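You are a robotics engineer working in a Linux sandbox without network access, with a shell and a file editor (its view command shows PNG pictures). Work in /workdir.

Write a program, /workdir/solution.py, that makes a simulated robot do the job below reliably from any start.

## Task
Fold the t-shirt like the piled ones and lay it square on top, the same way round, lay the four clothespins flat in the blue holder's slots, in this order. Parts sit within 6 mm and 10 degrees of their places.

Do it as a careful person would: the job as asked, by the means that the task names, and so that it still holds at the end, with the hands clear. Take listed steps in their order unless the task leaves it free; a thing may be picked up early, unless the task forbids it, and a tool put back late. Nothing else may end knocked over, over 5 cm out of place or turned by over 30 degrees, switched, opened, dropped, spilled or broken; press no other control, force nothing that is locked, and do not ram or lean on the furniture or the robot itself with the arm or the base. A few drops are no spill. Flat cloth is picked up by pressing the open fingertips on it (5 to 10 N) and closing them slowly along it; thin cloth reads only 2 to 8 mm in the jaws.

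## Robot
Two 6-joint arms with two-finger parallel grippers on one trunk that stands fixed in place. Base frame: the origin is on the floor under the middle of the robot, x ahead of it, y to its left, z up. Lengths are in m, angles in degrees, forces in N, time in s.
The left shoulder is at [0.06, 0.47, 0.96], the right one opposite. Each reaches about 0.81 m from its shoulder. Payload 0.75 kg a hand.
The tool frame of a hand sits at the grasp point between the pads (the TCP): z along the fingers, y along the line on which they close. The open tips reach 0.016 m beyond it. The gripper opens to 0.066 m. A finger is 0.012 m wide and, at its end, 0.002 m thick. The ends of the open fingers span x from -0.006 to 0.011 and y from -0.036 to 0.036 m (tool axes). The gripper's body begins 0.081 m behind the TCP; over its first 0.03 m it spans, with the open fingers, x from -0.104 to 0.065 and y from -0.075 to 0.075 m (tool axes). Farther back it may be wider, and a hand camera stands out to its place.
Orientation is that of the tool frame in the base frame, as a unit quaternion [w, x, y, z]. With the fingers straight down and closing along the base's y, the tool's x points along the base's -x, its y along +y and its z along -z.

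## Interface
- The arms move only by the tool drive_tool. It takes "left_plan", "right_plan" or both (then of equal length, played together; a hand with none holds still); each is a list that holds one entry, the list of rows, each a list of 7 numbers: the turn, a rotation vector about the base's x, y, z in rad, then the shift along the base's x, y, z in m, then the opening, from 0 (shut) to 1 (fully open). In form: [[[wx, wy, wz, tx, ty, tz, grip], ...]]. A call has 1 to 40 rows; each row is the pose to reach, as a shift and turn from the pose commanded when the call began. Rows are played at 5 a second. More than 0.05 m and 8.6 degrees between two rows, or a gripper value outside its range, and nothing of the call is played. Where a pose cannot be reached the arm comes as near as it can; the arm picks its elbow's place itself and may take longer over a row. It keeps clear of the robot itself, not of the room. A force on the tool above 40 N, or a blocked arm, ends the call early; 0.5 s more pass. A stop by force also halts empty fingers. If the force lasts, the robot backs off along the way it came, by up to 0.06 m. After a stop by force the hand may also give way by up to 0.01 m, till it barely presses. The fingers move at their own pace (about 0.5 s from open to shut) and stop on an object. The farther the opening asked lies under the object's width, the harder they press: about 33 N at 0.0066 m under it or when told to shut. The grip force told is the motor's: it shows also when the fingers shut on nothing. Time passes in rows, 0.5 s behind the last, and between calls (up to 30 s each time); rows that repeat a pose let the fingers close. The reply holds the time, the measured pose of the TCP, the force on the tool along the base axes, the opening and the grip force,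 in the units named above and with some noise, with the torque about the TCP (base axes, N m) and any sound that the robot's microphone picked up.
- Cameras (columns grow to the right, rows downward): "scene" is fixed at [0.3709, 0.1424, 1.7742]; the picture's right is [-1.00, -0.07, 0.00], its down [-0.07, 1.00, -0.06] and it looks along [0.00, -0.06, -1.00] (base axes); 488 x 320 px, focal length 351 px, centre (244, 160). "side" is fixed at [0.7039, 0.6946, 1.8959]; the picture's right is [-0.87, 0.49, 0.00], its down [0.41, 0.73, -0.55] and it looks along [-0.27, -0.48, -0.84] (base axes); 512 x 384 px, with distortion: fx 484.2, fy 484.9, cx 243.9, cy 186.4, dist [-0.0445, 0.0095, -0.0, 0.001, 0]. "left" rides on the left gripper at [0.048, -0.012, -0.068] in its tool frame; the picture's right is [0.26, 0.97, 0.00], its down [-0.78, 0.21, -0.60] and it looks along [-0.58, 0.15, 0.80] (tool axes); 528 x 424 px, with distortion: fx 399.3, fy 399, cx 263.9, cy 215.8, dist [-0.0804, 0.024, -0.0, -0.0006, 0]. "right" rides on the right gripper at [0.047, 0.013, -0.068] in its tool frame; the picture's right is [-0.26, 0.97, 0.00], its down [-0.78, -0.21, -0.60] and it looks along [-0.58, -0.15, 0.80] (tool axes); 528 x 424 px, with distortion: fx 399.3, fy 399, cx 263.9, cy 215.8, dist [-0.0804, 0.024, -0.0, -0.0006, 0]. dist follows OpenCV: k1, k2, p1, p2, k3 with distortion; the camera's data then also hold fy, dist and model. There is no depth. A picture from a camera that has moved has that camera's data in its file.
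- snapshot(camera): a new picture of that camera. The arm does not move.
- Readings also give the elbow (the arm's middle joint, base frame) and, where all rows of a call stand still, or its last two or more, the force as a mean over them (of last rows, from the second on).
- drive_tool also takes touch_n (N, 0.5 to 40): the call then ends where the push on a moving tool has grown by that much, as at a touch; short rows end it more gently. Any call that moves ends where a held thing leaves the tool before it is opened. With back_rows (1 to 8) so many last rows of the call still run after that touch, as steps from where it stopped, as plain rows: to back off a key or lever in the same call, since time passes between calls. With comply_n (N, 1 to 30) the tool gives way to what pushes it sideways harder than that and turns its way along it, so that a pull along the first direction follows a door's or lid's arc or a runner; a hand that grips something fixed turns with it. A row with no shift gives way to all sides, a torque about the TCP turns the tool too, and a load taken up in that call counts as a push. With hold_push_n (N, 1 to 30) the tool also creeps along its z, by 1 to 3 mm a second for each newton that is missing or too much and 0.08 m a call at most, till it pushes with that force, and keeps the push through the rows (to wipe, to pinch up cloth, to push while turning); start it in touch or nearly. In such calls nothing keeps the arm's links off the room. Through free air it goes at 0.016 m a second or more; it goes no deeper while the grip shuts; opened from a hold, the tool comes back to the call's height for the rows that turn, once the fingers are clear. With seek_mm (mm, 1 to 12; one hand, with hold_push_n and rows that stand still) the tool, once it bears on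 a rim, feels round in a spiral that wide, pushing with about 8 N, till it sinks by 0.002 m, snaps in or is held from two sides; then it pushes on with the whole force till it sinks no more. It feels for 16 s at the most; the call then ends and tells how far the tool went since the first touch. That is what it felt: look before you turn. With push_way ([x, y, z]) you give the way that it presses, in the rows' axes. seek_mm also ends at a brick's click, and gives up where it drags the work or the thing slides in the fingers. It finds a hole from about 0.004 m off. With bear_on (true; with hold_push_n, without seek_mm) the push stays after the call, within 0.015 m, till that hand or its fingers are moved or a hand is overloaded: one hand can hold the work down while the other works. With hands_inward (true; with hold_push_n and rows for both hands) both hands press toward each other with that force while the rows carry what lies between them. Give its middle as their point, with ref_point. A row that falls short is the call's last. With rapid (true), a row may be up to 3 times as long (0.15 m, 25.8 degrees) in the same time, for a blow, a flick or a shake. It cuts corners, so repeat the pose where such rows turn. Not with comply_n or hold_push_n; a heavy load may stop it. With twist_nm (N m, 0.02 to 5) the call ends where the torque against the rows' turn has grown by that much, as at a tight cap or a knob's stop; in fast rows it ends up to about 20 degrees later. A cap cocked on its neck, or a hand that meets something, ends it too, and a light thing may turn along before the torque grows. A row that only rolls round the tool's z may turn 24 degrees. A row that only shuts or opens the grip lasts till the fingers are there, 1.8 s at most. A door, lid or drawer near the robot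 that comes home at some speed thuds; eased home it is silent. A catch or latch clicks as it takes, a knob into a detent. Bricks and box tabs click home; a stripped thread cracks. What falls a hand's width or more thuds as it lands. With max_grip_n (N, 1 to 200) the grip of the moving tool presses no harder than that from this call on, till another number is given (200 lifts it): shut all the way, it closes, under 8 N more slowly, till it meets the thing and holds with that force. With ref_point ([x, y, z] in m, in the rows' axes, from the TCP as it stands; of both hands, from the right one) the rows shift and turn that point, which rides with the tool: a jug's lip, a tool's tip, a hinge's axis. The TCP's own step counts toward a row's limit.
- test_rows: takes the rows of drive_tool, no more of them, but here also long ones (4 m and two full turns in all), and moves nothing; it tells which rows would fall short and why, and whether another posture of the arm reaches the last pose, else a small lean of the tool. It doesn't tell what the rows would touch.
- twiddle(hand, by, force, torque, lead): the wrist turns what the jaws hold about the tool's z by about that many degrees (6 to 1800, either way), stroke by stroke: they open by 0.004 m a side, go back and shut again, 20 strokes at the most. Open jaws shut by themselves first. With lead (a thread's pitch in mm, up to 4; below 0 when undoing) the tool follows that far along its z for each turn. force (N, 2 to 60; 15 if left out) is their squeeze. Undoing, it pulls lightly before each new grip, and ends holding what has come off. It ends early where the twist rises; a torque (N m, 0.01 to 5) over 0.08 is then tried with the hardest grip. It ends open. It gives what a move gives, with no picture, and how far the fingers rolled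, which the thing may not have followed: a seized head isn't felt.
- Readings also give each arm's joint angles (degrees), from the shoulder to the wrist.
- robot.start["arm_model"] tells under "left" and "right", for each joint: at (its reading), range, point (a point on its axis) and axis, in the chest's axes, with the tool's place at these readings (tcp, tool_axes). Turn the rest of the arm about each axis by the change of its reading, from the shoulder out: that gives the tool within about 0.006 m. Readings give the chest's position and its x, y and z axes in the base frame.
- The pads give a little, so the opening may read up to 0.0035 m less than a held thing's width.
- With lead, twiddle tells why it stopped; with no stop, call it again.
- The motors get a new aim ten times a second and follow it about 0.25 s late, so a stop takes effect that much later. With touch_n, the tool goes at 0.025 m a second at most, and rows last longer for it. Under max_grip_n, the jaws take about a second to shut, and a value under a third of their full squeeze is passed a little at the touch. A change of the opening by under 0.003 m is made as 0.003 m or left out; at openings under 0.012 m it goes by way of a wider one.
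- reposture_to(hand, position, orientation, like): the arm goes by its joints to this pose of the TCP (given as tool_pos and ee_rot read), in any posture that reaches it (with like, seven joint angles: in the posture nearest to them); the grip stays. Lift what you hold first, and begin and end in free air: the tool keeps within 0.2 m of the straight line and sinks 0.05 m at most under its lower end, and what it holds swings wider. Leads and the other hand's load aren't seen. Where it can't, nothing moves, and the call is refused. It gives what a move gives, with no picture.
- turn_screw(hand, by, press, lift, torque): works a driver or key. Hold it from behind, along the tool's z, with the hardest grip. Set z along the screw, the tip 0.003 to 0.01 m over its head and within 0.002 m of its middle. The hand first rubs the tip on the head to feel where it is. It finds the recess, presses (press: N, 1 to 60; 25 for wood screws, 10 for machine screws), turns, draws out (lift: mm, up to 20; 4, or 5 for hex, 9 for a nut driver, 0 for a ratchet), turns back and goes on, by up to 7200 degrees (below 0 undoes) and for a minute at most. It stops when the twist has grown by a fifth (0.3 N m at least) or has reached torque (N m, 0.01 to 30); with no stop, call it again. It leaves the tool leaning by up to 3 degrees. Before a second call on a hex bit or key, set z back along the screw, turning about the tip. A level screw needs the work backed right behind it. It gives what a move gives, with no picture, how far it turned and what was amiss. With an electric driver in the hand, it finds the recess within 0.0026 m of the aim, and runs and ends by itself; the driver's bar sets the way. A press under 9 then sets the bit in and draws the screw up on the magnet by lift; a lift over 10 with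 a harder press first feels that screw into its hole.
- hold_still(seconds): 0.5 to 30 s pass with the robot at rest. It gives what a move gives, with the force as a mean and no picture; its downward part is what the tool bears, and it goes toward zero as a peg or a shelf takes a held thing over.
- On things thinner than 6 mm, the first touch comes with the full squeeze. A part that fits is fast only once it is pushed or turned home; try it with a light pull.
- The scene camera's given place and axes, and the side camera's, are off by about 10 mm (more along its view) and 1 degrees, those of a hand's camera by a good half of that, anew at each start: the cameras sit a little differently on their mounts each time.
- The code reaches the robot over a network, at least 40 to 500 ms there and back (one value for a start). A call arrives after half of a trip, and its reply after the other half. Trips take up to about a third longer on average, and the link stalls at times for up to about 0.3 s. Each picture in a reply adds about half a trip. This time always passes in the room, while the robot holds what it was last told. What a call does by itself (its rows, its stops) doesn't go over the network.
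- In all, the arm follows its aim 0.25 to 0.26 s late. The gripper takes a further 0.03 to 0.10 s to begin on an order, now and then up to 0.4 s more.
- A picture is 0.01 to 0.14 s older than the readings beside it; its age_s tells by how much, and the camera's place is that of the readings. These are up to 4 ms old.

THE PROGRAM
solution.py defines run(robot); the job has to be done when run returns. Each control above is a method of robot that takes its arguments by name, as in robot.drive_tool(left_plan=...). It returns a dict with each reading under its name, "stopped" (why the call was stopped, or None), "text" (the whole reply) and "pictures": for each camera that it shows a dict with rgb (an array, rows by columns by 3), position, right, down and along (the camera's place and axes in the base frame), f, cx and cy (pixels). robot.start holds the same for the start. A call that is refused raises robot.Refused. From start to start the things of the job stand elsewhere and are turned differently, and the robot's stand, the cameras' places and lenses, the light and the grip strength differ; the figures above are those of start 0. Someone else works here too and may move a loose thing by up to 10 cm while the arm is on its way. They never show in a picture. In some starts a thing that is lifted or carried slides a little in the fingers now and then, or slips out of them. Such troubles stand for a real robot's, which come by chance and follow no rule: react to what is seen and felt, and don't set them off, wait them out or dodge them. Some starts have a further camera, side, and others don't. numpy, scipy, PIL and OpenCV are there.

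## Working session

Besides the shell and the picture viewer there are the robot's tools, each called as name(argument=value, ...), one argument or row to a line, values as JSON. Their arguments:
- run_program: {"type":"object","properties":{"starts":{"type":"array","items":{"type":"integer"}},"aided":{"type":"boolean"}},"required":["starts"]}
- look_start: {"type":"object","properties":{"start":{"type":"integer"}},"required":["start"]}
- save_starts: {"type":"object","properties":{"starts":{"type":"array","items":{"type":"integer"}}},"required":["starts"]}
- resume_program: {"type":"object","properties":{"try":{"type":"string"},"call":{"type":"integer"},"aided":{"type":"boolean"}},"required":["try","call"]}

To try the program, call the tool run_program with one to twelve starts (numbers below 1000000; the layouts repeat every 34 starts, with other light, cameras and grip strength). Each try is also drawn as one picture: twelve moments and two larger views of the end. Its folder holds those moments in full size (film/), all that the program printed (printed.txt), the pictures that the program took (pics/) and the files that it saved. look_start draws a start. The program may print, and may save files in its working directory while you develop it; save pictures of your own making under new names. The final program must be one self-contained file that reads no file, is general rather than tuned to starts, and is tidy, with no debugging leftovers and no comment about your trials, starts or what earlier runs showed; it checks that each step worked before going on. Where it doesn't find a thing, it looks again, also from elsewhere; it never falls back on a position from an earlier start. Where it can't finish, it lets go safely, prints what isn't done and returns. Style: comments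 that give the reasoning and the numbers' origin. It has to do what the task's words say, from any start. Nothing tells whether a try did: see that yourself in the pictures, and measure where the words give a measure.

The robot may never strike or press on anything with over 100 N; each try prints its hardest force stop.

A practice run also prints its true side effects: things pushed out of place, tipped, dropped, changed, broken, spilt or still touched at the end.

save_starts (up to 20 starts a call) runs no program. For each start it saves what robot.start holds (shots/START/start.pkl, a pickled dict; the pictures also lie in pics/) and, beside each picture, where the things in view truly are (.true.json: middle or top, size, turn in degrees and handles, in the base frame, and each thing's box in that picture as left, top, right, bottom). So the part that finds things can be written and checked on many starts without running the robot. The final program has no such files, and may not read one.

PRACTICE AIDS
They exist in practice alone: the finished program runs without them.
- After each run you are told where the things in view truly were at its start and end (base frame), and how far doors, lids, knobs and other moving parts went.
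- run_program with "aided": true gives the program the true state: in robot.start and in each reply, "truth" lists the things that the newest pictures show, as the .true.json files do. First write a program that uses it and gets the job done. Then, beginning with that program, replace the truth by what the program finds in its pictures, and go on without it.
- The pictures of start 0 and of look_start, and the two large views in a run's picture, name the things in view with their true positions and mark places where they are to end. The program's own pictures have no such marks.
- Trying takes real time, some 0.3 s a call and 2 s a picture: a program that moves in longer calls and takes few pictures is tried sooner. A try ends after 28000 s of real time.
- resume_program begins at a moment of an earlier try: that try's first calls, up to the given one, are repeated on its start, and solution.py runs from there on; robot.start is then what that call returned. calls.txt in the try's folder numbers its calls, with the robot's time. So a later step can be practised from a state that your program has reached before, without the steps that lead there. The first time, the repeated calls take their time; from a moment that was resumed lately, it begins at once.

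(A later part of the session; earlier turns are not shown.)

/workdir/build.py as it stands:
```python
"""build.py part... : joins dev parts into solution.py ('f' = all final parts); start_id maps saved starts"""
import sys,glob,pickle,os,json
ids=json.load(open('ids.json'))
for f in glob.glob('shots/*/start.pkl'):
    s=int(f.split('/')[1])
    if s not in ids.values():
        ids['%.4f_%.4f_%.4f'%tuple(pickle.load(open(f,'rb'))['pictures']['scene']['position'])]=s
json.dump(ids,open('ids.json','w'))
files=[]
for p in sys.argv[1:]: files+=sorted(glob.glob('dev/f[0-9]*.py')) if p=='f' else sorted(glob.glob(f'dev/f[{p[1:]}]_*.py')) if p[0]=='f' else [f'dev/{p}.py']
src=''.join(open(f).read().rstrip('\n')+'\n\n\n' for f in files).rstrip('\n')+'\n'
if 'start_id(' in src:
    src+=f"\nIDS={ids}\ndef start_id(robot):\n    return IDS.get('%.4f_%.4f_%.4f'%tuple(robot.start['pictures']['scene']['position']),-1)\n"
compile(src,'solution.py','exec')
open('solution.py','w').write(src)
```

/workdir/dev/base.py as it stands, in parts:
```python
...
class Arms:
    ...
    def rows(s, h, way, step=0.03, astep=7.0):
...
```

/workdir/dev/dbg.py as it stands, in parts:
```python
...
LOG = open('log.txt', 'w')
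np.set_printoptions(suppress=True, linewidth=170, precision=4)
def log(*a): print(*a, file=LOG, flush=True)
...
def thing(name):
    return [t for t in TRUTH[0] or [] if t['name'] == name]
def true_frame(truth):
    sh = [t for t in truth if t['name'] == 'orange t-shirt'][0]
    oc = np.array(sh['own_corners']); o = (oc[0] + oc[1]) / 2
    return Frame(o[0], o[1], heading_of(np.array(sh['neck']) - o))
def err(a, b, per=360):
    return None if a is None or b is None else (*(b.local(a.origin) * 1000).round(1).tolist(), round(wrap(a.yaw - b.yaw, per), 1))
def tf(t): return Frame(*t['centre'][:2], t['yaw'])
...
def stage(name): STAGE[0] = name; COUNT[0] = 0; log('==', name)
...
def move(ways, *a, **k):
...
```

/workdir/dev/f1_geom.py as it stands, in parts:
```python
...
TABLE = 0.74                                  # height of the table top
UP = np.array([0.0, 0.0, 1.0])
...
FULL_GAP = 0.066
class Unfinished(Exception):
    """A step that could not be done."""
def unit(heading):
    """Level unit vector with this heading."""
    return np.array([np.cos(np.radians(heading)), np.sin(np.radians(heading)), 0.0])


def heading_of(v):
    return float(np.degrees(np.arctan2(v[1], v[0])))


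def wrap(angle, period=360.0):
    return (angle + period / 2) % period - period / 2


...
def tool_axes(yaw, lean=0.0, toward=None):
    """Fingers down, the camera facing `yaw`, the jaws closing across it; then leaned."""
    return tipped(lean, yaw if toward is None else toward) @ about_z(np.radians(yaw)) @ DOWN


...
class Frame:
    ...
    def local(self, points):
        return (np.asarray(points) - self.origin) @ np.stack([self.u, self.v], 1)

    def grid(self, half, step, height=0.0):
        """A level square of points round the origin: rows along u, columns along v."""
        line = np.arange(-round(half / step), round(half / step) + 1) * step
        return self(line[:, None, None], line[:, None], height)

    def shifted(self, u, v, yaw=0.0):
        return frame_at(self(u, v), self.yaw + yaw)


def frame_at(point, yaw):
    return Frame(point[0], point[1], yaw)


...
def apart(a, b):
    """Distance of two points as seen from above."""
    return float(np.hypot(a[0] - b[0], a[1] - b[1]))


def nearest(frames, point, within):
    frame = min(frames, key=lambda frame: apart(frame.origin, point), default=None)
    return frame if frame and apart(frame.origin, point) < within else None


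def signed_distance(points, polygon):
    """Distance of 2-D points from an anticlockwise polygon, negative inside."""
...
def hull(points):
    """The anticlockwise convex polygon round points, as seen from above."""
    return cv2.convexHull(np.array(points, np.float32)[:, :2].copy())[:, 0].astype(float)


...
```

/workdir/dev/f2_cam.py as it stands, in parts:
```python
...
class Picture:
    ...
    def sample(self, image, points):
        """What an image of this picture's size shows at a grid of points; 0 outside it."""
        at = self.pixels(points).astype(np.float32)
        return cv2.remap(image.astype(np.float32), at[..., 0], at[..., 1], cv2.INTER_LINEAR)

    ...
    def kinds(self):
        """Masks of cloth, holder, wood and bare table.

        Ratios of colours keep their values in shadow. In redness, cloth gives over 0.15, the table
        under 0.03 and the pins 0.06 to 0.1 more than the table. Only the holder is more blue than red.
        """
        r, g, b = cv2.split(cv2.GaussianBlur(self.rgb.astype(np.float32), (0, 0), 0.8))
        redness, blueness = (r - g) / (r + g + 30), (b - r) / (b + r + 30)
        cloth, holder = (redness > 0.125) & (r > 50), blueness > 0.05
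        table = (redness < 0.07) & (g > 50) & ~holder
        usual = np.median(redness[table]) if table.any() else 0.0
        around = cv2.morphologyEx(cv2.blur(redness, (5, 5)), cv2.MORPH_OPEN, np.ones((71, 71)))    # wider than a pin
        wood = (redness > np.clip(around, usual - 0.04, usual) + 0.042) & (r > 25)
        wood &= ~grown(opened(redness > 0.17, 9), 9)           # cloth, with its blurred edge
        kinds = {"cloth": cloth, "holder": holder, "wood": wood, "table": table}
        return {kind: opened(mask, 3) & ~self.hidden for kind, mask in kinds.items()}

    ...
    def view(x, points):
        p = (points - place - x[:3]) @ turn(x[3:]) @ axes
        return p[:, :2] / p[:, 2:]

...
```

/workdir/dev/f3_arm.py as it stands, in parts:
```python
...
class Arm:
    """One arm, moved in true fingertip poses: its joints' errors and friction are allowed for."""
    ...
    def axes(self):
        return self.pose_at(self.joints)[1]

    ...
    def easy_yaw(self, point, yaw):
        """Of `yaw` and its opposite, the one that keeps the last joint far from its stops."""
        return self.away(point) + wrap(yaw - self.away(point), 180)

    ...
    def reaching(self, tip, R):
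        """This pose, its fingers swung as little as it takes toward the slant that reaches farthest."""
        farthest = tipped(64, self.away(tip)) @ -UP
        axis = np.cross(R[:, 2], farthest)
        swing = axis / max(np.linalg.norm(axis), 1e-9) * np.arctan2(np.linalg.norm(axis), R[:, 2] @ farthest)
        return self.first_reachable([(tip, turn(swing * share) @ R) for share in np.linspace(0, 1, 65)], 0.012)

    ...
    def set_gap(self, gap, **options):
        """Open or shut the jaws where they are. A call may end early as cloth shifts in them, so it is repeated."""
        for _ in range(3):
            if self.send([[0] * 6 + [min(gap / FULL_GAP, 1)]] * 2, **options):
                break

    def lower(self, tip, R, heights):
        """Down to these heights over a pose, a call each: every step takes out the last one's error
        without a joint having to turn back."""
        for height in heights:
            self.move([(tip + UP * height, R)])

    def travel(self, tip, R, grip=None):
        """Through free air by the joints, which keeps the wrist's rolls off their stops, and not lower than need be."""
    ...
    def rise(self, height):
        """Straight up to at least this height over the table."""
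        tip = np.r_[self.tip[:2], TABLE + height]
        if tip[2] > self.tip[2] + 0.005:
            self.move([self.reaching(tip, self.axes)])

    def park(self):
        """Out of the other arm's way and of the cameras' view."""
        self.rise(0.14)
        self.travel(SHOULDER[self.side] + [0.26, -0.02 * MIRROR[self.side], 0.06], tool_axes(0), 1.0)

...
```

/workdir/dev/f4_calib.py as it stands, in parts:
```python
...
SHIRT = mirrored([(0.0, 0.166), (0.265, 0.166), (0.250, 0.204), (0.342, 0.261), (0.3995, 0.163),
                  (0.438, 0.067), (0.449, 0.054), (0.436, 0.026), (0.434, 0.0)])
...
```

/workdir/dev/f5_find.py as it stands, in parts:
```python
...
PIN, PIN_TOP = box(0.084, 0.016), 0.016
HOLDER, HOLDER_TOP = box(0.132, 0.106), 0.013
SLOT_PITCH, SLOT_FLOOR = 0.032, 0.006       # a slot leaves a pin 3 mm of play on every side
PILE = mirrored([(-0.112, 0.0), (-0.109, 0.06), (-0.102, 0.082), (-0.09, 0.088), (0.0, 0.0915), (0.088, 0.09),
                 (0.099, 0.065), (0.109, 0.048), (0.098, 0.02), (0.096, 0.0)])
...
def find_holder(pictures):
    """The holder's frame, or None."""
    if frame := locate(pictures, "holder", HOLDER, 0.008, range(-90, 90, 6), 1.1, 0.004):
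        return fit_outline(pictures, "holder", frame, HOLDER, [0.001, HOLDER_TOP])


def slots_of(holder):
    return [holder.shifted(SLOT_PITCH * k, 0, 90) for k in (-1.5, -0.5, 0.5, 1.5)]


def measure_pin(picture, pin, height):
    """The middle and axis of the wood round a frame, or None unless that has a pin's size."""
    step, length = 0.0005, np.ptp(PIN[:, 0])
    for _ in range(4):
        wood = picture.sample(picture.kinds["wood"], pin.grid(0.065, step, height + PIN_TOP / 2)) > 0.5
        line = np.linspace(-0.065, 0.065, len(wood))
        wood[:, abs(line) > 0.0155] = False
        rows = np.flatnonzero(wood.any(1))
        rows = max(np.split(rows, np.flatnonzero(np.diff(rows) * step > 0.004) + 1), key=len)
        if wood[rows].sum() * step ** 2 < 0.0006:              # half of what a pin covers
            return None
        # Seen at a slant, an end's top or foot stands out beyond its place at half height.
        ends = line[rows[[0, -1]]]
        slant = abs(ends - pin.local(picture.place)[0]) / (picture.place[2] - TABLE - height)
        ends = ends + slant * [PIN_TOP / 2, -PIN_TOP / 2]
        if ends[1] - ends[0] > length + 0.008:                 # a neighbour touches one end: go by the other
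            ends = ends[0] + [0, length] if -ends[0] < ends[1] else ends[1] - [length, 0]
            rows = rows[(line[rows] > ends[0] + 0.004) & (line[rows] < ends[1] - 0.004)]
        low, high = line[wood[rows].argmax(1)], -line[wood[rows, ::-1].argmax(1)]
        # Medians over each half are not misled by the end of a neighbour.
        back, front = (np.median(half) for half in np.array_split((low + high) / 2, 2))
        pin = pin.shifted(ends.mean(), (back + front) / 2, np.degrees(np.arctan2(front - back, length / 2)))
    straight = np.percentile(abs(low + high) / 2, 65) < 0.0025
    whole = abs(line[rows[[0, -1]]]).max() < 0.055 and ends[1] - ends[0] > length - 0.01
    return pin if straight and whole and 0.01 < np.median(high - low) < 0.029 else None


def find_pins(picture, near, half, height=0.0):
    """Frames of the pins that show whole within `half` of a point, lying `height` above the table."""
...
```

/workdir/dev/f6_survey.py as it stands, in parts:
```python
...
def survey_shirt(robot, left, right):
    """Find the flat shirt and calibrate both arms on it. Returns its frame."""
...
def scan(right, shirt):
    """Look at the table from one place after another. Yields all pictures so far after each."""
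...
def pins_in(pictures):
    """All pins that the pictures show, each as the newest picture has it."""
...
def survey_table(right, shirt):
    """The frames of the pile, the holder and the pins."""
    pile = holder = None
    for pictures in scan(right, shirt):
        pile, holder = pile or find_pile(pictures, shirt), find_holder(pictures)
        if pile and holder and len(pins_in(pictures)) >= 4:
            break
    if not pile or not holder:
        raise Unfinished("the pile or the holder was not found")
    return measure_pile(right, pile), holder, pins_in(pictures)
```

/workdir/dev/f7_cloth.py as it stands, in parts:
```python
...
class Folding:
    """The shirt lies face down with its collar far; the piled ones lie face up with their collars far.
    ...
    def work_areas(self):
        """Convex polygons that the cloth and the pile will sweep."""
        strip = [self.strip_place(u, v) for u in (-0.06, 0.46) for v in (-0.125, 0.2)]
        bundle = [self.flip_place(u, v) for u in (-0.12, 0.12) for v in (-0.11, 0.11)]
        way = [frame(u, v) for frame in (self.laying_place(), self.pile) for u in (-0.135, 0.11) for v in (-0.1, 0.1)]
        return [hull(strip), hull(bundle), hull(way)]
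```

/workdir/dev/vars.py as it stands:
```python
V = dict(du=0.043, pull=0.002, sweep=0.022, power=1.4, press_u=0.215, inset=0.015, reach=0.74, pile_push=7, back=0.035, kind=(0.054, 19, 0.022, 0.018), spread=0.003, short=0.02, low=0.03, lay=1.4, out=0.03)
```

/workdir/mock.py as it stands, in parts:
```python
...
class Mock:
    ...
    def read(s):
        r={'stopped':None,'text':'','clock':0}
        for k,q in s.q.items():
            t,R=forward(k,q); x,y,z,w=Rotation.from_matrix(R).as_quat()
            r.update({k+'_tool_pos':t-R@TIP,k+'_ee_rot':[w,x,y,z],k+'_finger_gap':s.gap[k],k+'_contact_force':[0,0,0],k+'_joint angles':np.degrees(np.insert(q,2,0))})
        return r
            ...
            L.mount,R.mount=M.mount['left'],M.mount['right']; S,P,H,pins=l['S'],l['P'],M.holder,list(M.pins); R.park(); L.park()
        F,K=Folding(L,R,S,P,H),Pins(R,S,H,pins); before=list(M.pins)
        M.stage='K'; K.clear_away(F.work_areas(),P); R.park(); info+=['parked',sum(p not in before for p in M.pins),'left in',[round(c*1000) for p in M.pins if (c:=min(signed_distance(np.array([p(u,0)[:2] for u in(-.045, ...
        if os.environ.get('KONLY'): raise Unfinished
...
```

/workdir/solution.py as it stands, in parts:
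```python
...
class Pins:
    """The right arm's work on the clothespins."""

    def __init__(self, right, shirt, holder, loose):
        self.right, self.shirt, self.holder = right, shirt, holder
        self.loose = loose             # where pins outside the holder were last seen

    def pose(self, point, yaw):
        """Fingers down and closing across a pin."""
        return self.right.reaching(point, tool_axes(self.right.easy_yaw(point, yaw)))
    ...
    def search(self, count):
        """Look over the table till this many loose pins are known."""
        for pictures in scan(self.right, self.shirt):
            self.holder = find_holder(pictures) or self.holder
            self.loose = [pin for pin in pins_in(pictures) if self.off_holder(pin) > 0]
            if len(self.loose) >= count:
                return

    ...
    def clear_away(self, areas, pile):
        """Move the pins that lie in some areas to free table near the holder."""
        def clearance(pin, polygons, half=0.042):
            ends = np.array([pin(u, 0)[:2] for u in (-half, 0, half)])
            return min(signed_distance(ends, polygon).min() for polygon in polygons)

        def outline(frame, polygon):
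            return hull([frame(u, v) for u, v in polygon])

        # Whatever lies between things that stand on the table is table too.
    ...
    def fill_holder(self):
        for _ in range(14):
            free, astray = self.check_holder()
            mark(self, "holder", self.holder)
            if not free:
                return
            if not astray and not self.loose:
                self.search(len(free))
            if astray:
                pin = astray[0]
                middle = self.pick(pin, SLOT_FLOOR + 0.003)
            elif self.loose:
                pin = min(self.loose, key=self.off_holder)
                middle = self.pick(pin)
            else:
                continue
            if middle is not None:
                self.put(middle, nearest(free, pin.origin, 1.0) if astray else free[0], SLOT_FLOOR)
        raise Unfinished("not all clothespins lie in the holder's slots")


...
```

View /workdir/pics/a.png

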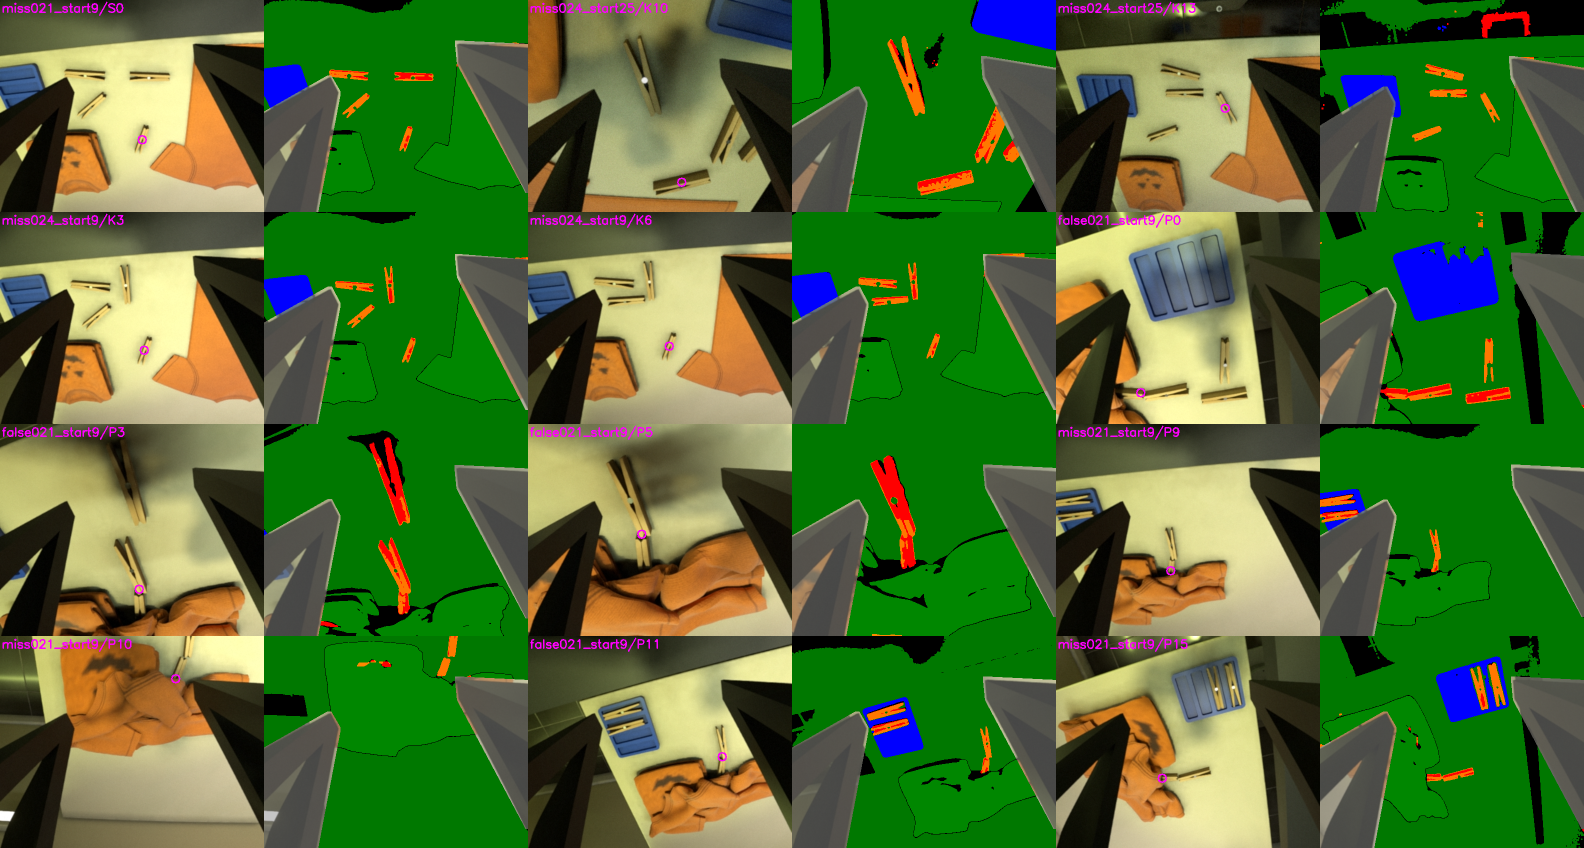

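```bash
cd /workdir && python3 - <<'E'
s=open('dev/f5_find.py').read()
s=s.replace("    whole = abs(line[rows[[0, -1]]]).max() < 0.055 and ends[1] - ends[0] > length - 0.01\n","    whole = abs(line[rows[[0, -1]]]).max() < 0.055 and len(rows) * step > length - 0.012\n")
open('dev/f5_find.py','w').write(s)
s=open('dev/f2_cam.py').read()
a=s.index('        """Masks of cloth'); b=s.index('        wood &= ~grown')
s=s[:a]+'''        """Masks of cloth, holder, wood and bare table.

        Ratios of colours keep their values in shadow. In redness, cloth gives over 0.15, the table
        under 0.03 and a pin 0.06 to 0.1 more than the table round it. Only the holder is more blue
        than red; where it glares, it is still 0.15 bluer than the table.
        """
        r, g, b = cv2.split(cv2.GaussianBlur(self.rgb.astype(np.float32), (0, 0), 0.8))
        redness, blueness = (r - g) / (r + g + 30), (b - r) / (b + r + 30)
        cloth, table = (redness > 0.125) & (r > 50), (redness < 0.07) & (g > 50) & (blueness < 0.05)
        usual_red, usual_blue = (np.median(tint[table]) if table.any() else 0.0 for tint in (redness, blueness))
        holder = (blueness > 0.05) | ((blueness > usual_blue + 0.15) & (b > 90))
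        table &= ~holder
        around = cv2.morphologyEx(cv2.blur(redness, (5, 5)), cv2.MORPH_OPEN, np.ones((71, 71)))    # wider than a pin
        wood = (redness > np.clip(around, usual_red - 0.04, usual_red) + 0.042) & (r > 25)
'''+s[b:]
open('dev/f2_cam.py','w').write(s)
E
cat > dev/f8_pins.py <<'E'
# ---------------------------------------------------------------- pins

PIN_GRIP = 0.008                       # fingertips over a pin's underside: they hold its upper half
PIN_OPENING = 0.03                     # 7 mm to spare on either side of a pin
OVER_RIBS = HOLDER_TOP + 0.003         # fingertips that open lower than this wedge in the slot


class Pins:
    """The right arm's work on the clothespins."""

    def __init__(self, right, shirt, pile, holder, loose):
        self.right, self.shirt, self.pile, self.holder = right, shirt, pile, holder
        self.loose = loose             # where pins outside the holder were last seen

    def off_holder(self, pin):
        return signed_distance(self.holder.local([pin.origin]), HOLDER)[0]

    def look(self, place, height=0.0):
        """A close picture of a pin or a slot. Both are seen the same way, so that the errors cancel."""
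        self.right.rise(0.12)
        return self.right.view(place(0, 0, height), 0.23, self.right.easy_yaw(place.origin, place.yaw))

    def note_loose(self, picture, near):
        """Bring the list of loose pins up to date with a picture."""
        seen = [pin for pin in find_pins(picture, near, 0.14) if self.off_holder(pin) > 0.005]
        self.loose = seen + [pin for pin in self.loose if not nearest(seen, pin.origin, 0.018) and apart(pin.origin, near) > 0.018]

    def search(self, count):
        """Look over the table till this many loose pins are known."""
        for pictures in scan(self.right, self.shirt):
            self.holder = find_holder(pictures) or self.holder
            self.loose = [pin for pin in pins_in(pictures) if self.off_holder(pin) > 0.005]
            if len(self.loose) >= count:
                return

    def holds(self):
        return 0.007 < self.right.gap < 0.021

    def pick(self, pin, height=0.0):
        """Lift the pin at or near a frame. Returns how it lies in the hand, or None if it was not got."""
        right = self.right
        for _ in range(3):
            picture = self.look(pin, height)
            self.note_loose(picture, pin.origin)
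            seen = nearest(find_pins(picture, pin.origin, 0.08, height), pin.origin, 0.025)
            if not seen:
                return None
            shift, pin = apart(seen.origin, pin.origin), seen
            if shift < 0.012:
                break
        yaw = right.easy_yaw(pin.origin, pin.yaw)
        tip, R = right.reaching(pin(0, 0, height + PIN_GRIP), tool_axes(yaw))
        right.move([(tip + UP * 0.05, R)], PIN_OPENING / FULL_GAP)
        right.lower(tip, R, [0.028, 0.014, 0.005, 0.0])
        right.set_gap(0, max_grip_n=V["grip"])
        ahead = (pin.origin - right.tip) @ unit(yaw)           # sideways, the jaws centre it
        lean = np.degrees(np.arctan2(right.axes[:, 2] @ unit(yaw), -right.axes[2, 2]))
        mark(self, "grip", pin)
        right.rise(0.05)
        mark(self, "lift", pin)
        if not self.holds():
            right.set_gap(PIN_OPENING)
            return None
        self.loose = [other for other in self.loose if apart(other.origin, pin.origin) > 0.018]
        return ahead, lean

    def put(self, grip, place, height):
        """Lay the held pin at a frame, with the fingertips this high. True unless it slipped out on the way."""
        right, (ahead, lean) = self.right, grip
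        yaw = right.easy_yaw(place.origin, place.yaw)
        tip, R = right.reaching(place(0, 0, height) - unit(yaw) * ahead, tool_axes(yaw, lean))
        # Carried low, a pin that slips does not bounce far; near the pile it has to go higher.
        clear = signed_distance(self.pile.local(np.linspace(right.tip, tip, 12)), PILE).min()
        level = 0.05 if clear > 0.07 else 0.13
        right.rise(level)
        right.travel(np.r_[tip[:2], TABLE + level], R)
        right.lower(tip, R, [0.025, 0.015])
        mark(self, "hover", place)
        if not self.holds():
            right.set_gap(PIN_OPENING)
            return False
        right.lower(tip, R, [0.008, 0.003, 0.0])
        mark(self, "down", place)
        right.set_gap(0.026)
        while right.gap < 0.023 and height < 0.03:             # the fingers are caught between the ribs
            height += 0.003
            right.set_gap(0.017)
            right.move([(np.r_[tip[:2], TABLE + height], R)])
            right.set_gap(0.026)
        right.move([(right.tip + UP * up, R) for up in (0.015, 0.05)], pace=0.5)
        return True

    def clear_away(self, areas):
        """Move the pins that lie in some areas to free table near the holder."""
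        def clearance(pin, polygons, half=0.042):
            ends = np.array([pin(u, 0)[:2] for u in (-half, 0, half)])
            return min(signed_distance(ends, polygon).min() for polygon in polygons)

        def outline(frame, polygon):
            return hull([frame(u, v) for u, v in polygon])

        # Whatever lies between things that stand on the table is table too.
        things = [(self.shirt, SHIRT), (self.holder, HOLDER), (self.pile, PILE)]
        table = hull([frame(u, v) for frame, polygon in things + [(pin, PIN) for pin in self.loose] for u, v in polygon])
        for _ in range(8):
            pin = min(self.loose, key=lambda pin: clearance(pin, areas), default=None)
            if not pin or clearance(pin, areas) > 0.0:
                return
            taken = [outline(*thing) for thing in things] + [outline(other, PIN) for other in self.loose if other is not pin]
            spots = [frame_at(point, yaw) for point in self.holder.grid(0.24, 0.012).reshape(-1, 3) for yaw in (0, 90)
                     if point[0] > 0.26 and signed_distance(point[None, :2], table)[0] < 0]
            spots = [spot for spot in spots if clearance(spot, taken, 0.03) > 0.026]       # room for the fingers
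            spot = max(spots, key=lambda spot: min(clearance(spot, areas), 0.05) - apart(spot.origin, pin.origin) / 20,
                       default=pin)
            if clearance(spot, areas) < clearance(pin, areas) + 0.01:
                return
            grip = self.pick(pin)
            if grip and self.put(grip, spot, PIN_GRIP + 0.002):
                self.note_loose(self.look(spot), spot.origin)
            if len(self.loose) < 4:
                self.search(4)

    def check_holder(self):
        """Look at the holder. Returns its empty slots, and the pins that lie on it but not in a slot."""
        for _ in range(4):
            picture = self.look(self.holder.shifted(0, 0, 90), SLOT_FLOOR)
            seen = find_holder([picture])
            if not seen:
                self.search(4)
                continue
            shift, self.holder = apart(seen.origin, self.holder.origin), seen
            if shift < 0.012:
                break
        else:
            raise Unfinished("the holder was not found")
        self.note_loose(picture, self.holder.origin)
        astray = [pin for pin in find_pins(picture, self.holder.origin, 0.11, SLOT_FLOOR) if self.off_holder(pin) < 0.005]
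        empty = []
        for slot in slots_of(self.holder):
            # A seated pin has 3 mm of play; the rest of these margins is for the measurement.
            astray = [pin for pin in astray if (abs(slot.local([pin(-0.03, 0), pin(0.03, 0)])) > [0.034, 0.0048]).any()]
            if picture.sample(picture.kinds["wood"], slot(np.linspace(-0.04, 0.04, 40)[:, None, None],
                                                          np.linspace(-0.006, 0.006, 7)[:, None], 0.014)).mean() < 0.1:
                empty.append(slot)
        return empty, astray

    def fill_holder(self):
        for _ in range(16):
            empty, astray = self.check_holder()
            mark(self, "holder", (self.holder, empty, astray))
            if astray:
                # It goes to the nearest slot that holds no other pin.
                pin = astray[0]
                under = [slot for slot in slots_of(self.holder) if abs(slot.local(pin.origin)[1]) < 0.012]
                slot, grip = nearest(under + empty, pin.origin, 1.0), self.pick(pin, OVER_RIBS - PIN_GRIP)
            elif not empty:
                return
            else:
                if not self.loose:
                    self.search(len(empty))
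                if not self.loose:
                    continue
                slot, grip = empty[0], self.pick(min(self.loose, key=self.off_holder))
            if grip:
                self.put(grip, slot or slots_of(self.holder)[0], OVER_RIBS)
        raise Unfinished("not all clothespins lie in the holder's slots")
E
cat > dev/z1.py <<'E'
V.update(grip=15)
def rel(job):
    R = job.right; t = thing('clothespin')
    if not t: return None
    t = min(t, key=lambda t: np.linalg.norm(np.array(t['centre']) - R.tip)); F = frame_at(R.tip, heading_of(-R.axes[:, 0]))
    return (np.r_[F.local(np.array(t['centre'])), t['centre'][2] - R.tip[2]] * 1000).round(1).tolist(), round(wrap(t['yaw'] - F.yaw, 180), 1), t['tilt'], R.gap, round((R.tip[2] - TABLE) * 1000, 1)
def mark(job, tag, F):
    if tag == 'holder':
        F, empty, astray = F; HT = thing('blue holder')
        if HT: HT = tf(HT[0]); log('holder', err(F, HT, 180), len(empty), [err(p, HT.shifted(0, 0, 90), 180) for p in astray], 'true', [(*err(tf(t), HT.shifted(0, 0, 90), 180), round((t['centre'][2] - TABLE) * 1000), t['tilt']) for t in thing('clothespin') if apart(t['centre'], HT.origin) < 0.08])
        return
    if tag in ('lift', 'hover'): job.right.look(); log(tag, rel(job))
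    else: log(tag, (np.r_[frame_at(F.origin, heading_of(-job.right.axes[:, 0])).local(job.right.tip), job.right.tip[2] - TABLE] * 1000).round(1), job.right.gap)
_pick = Pins.pick
def pick(self, pin, *a):
    m = _pick(self, pin, *a); log('pick', pin.origin[:2].round(3), m and (round(m[0] * 1000, 1), round(m[1])), self.right.gap); return m
Pins.pick = pick
@guarded
def run(robot):
    rd = dict(robot.start); L, R = Arm(robot, 'left', rd), Arm(robot, 'right', rd); T = true_frame(robot.start['truth'])
    stage('C'); S = survey_shirt(robot, L, R); log('shirt', err(S, T), np.degrees(L.offsets).round(1), np.degrees(R.offsets).round(1))
    stage('S'); P, H, pins = survey_table(R, S); log('pins', len(pins))
    F, K = Folding(L, R, S, P, H), Pins(R, S, P, H, pins)
    stage('K'); K.clear_away(F.work_areas())
    stage('P'); K.fill_holder(); R.park()
E
sed -i "s/def err(a, b, per=360):/def err(a, b, per=360):/; s/round(wrap(a.yaw - b.yaw, per), 1))/round(float(wrap(a.yaw - b.yaw, per)), 1))/; s/np.set_printoptions(suppress=True, linewidth=170, precision=4)/np.set_printoptions(suppress=True, linewidth=170, precision=4, legacy='1.25')/" dev/dbg.py
sed -i "s/Pins(R,S,H,pins)/Pins(R,S,P,H,pins)/; s/K.clear_away(F.work_areas(),P)/K.clear_away(F.work_areas())/" mock.py; echo "V.update(grip=15)" >> dev/vars.py
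sed -i "s/    if tag=='holder' and os.environ.get('DBG'): .*/    pass/" mock.py
FULL=1 python3 mock.py 0 3 9 && python3 build.py f dbg vars z1
```

```text
0 parked 2 left in [] y 0.17 lay [ 0.62 -0.08] 0.06 249 56 1505 {'Y:hands': -30}
3 parked 1 left in [] y 0.16 lay [ 0.56 -0.12] 0.1 236 54 1406 {'C:lJ6': 112, 'P:rnear': -245}
9 parked 2 left in [] y 0.16 lay [ 0.49 -0.16] 0.04 248 56 1478 {'C:rnear': -196, 'S:rJ6': 115, 'K:rJ6': 112, 'K:rnear': -248, 'M:rJ6': 114, 'B:rJ6': 114, 'P:rnear': -232}
```

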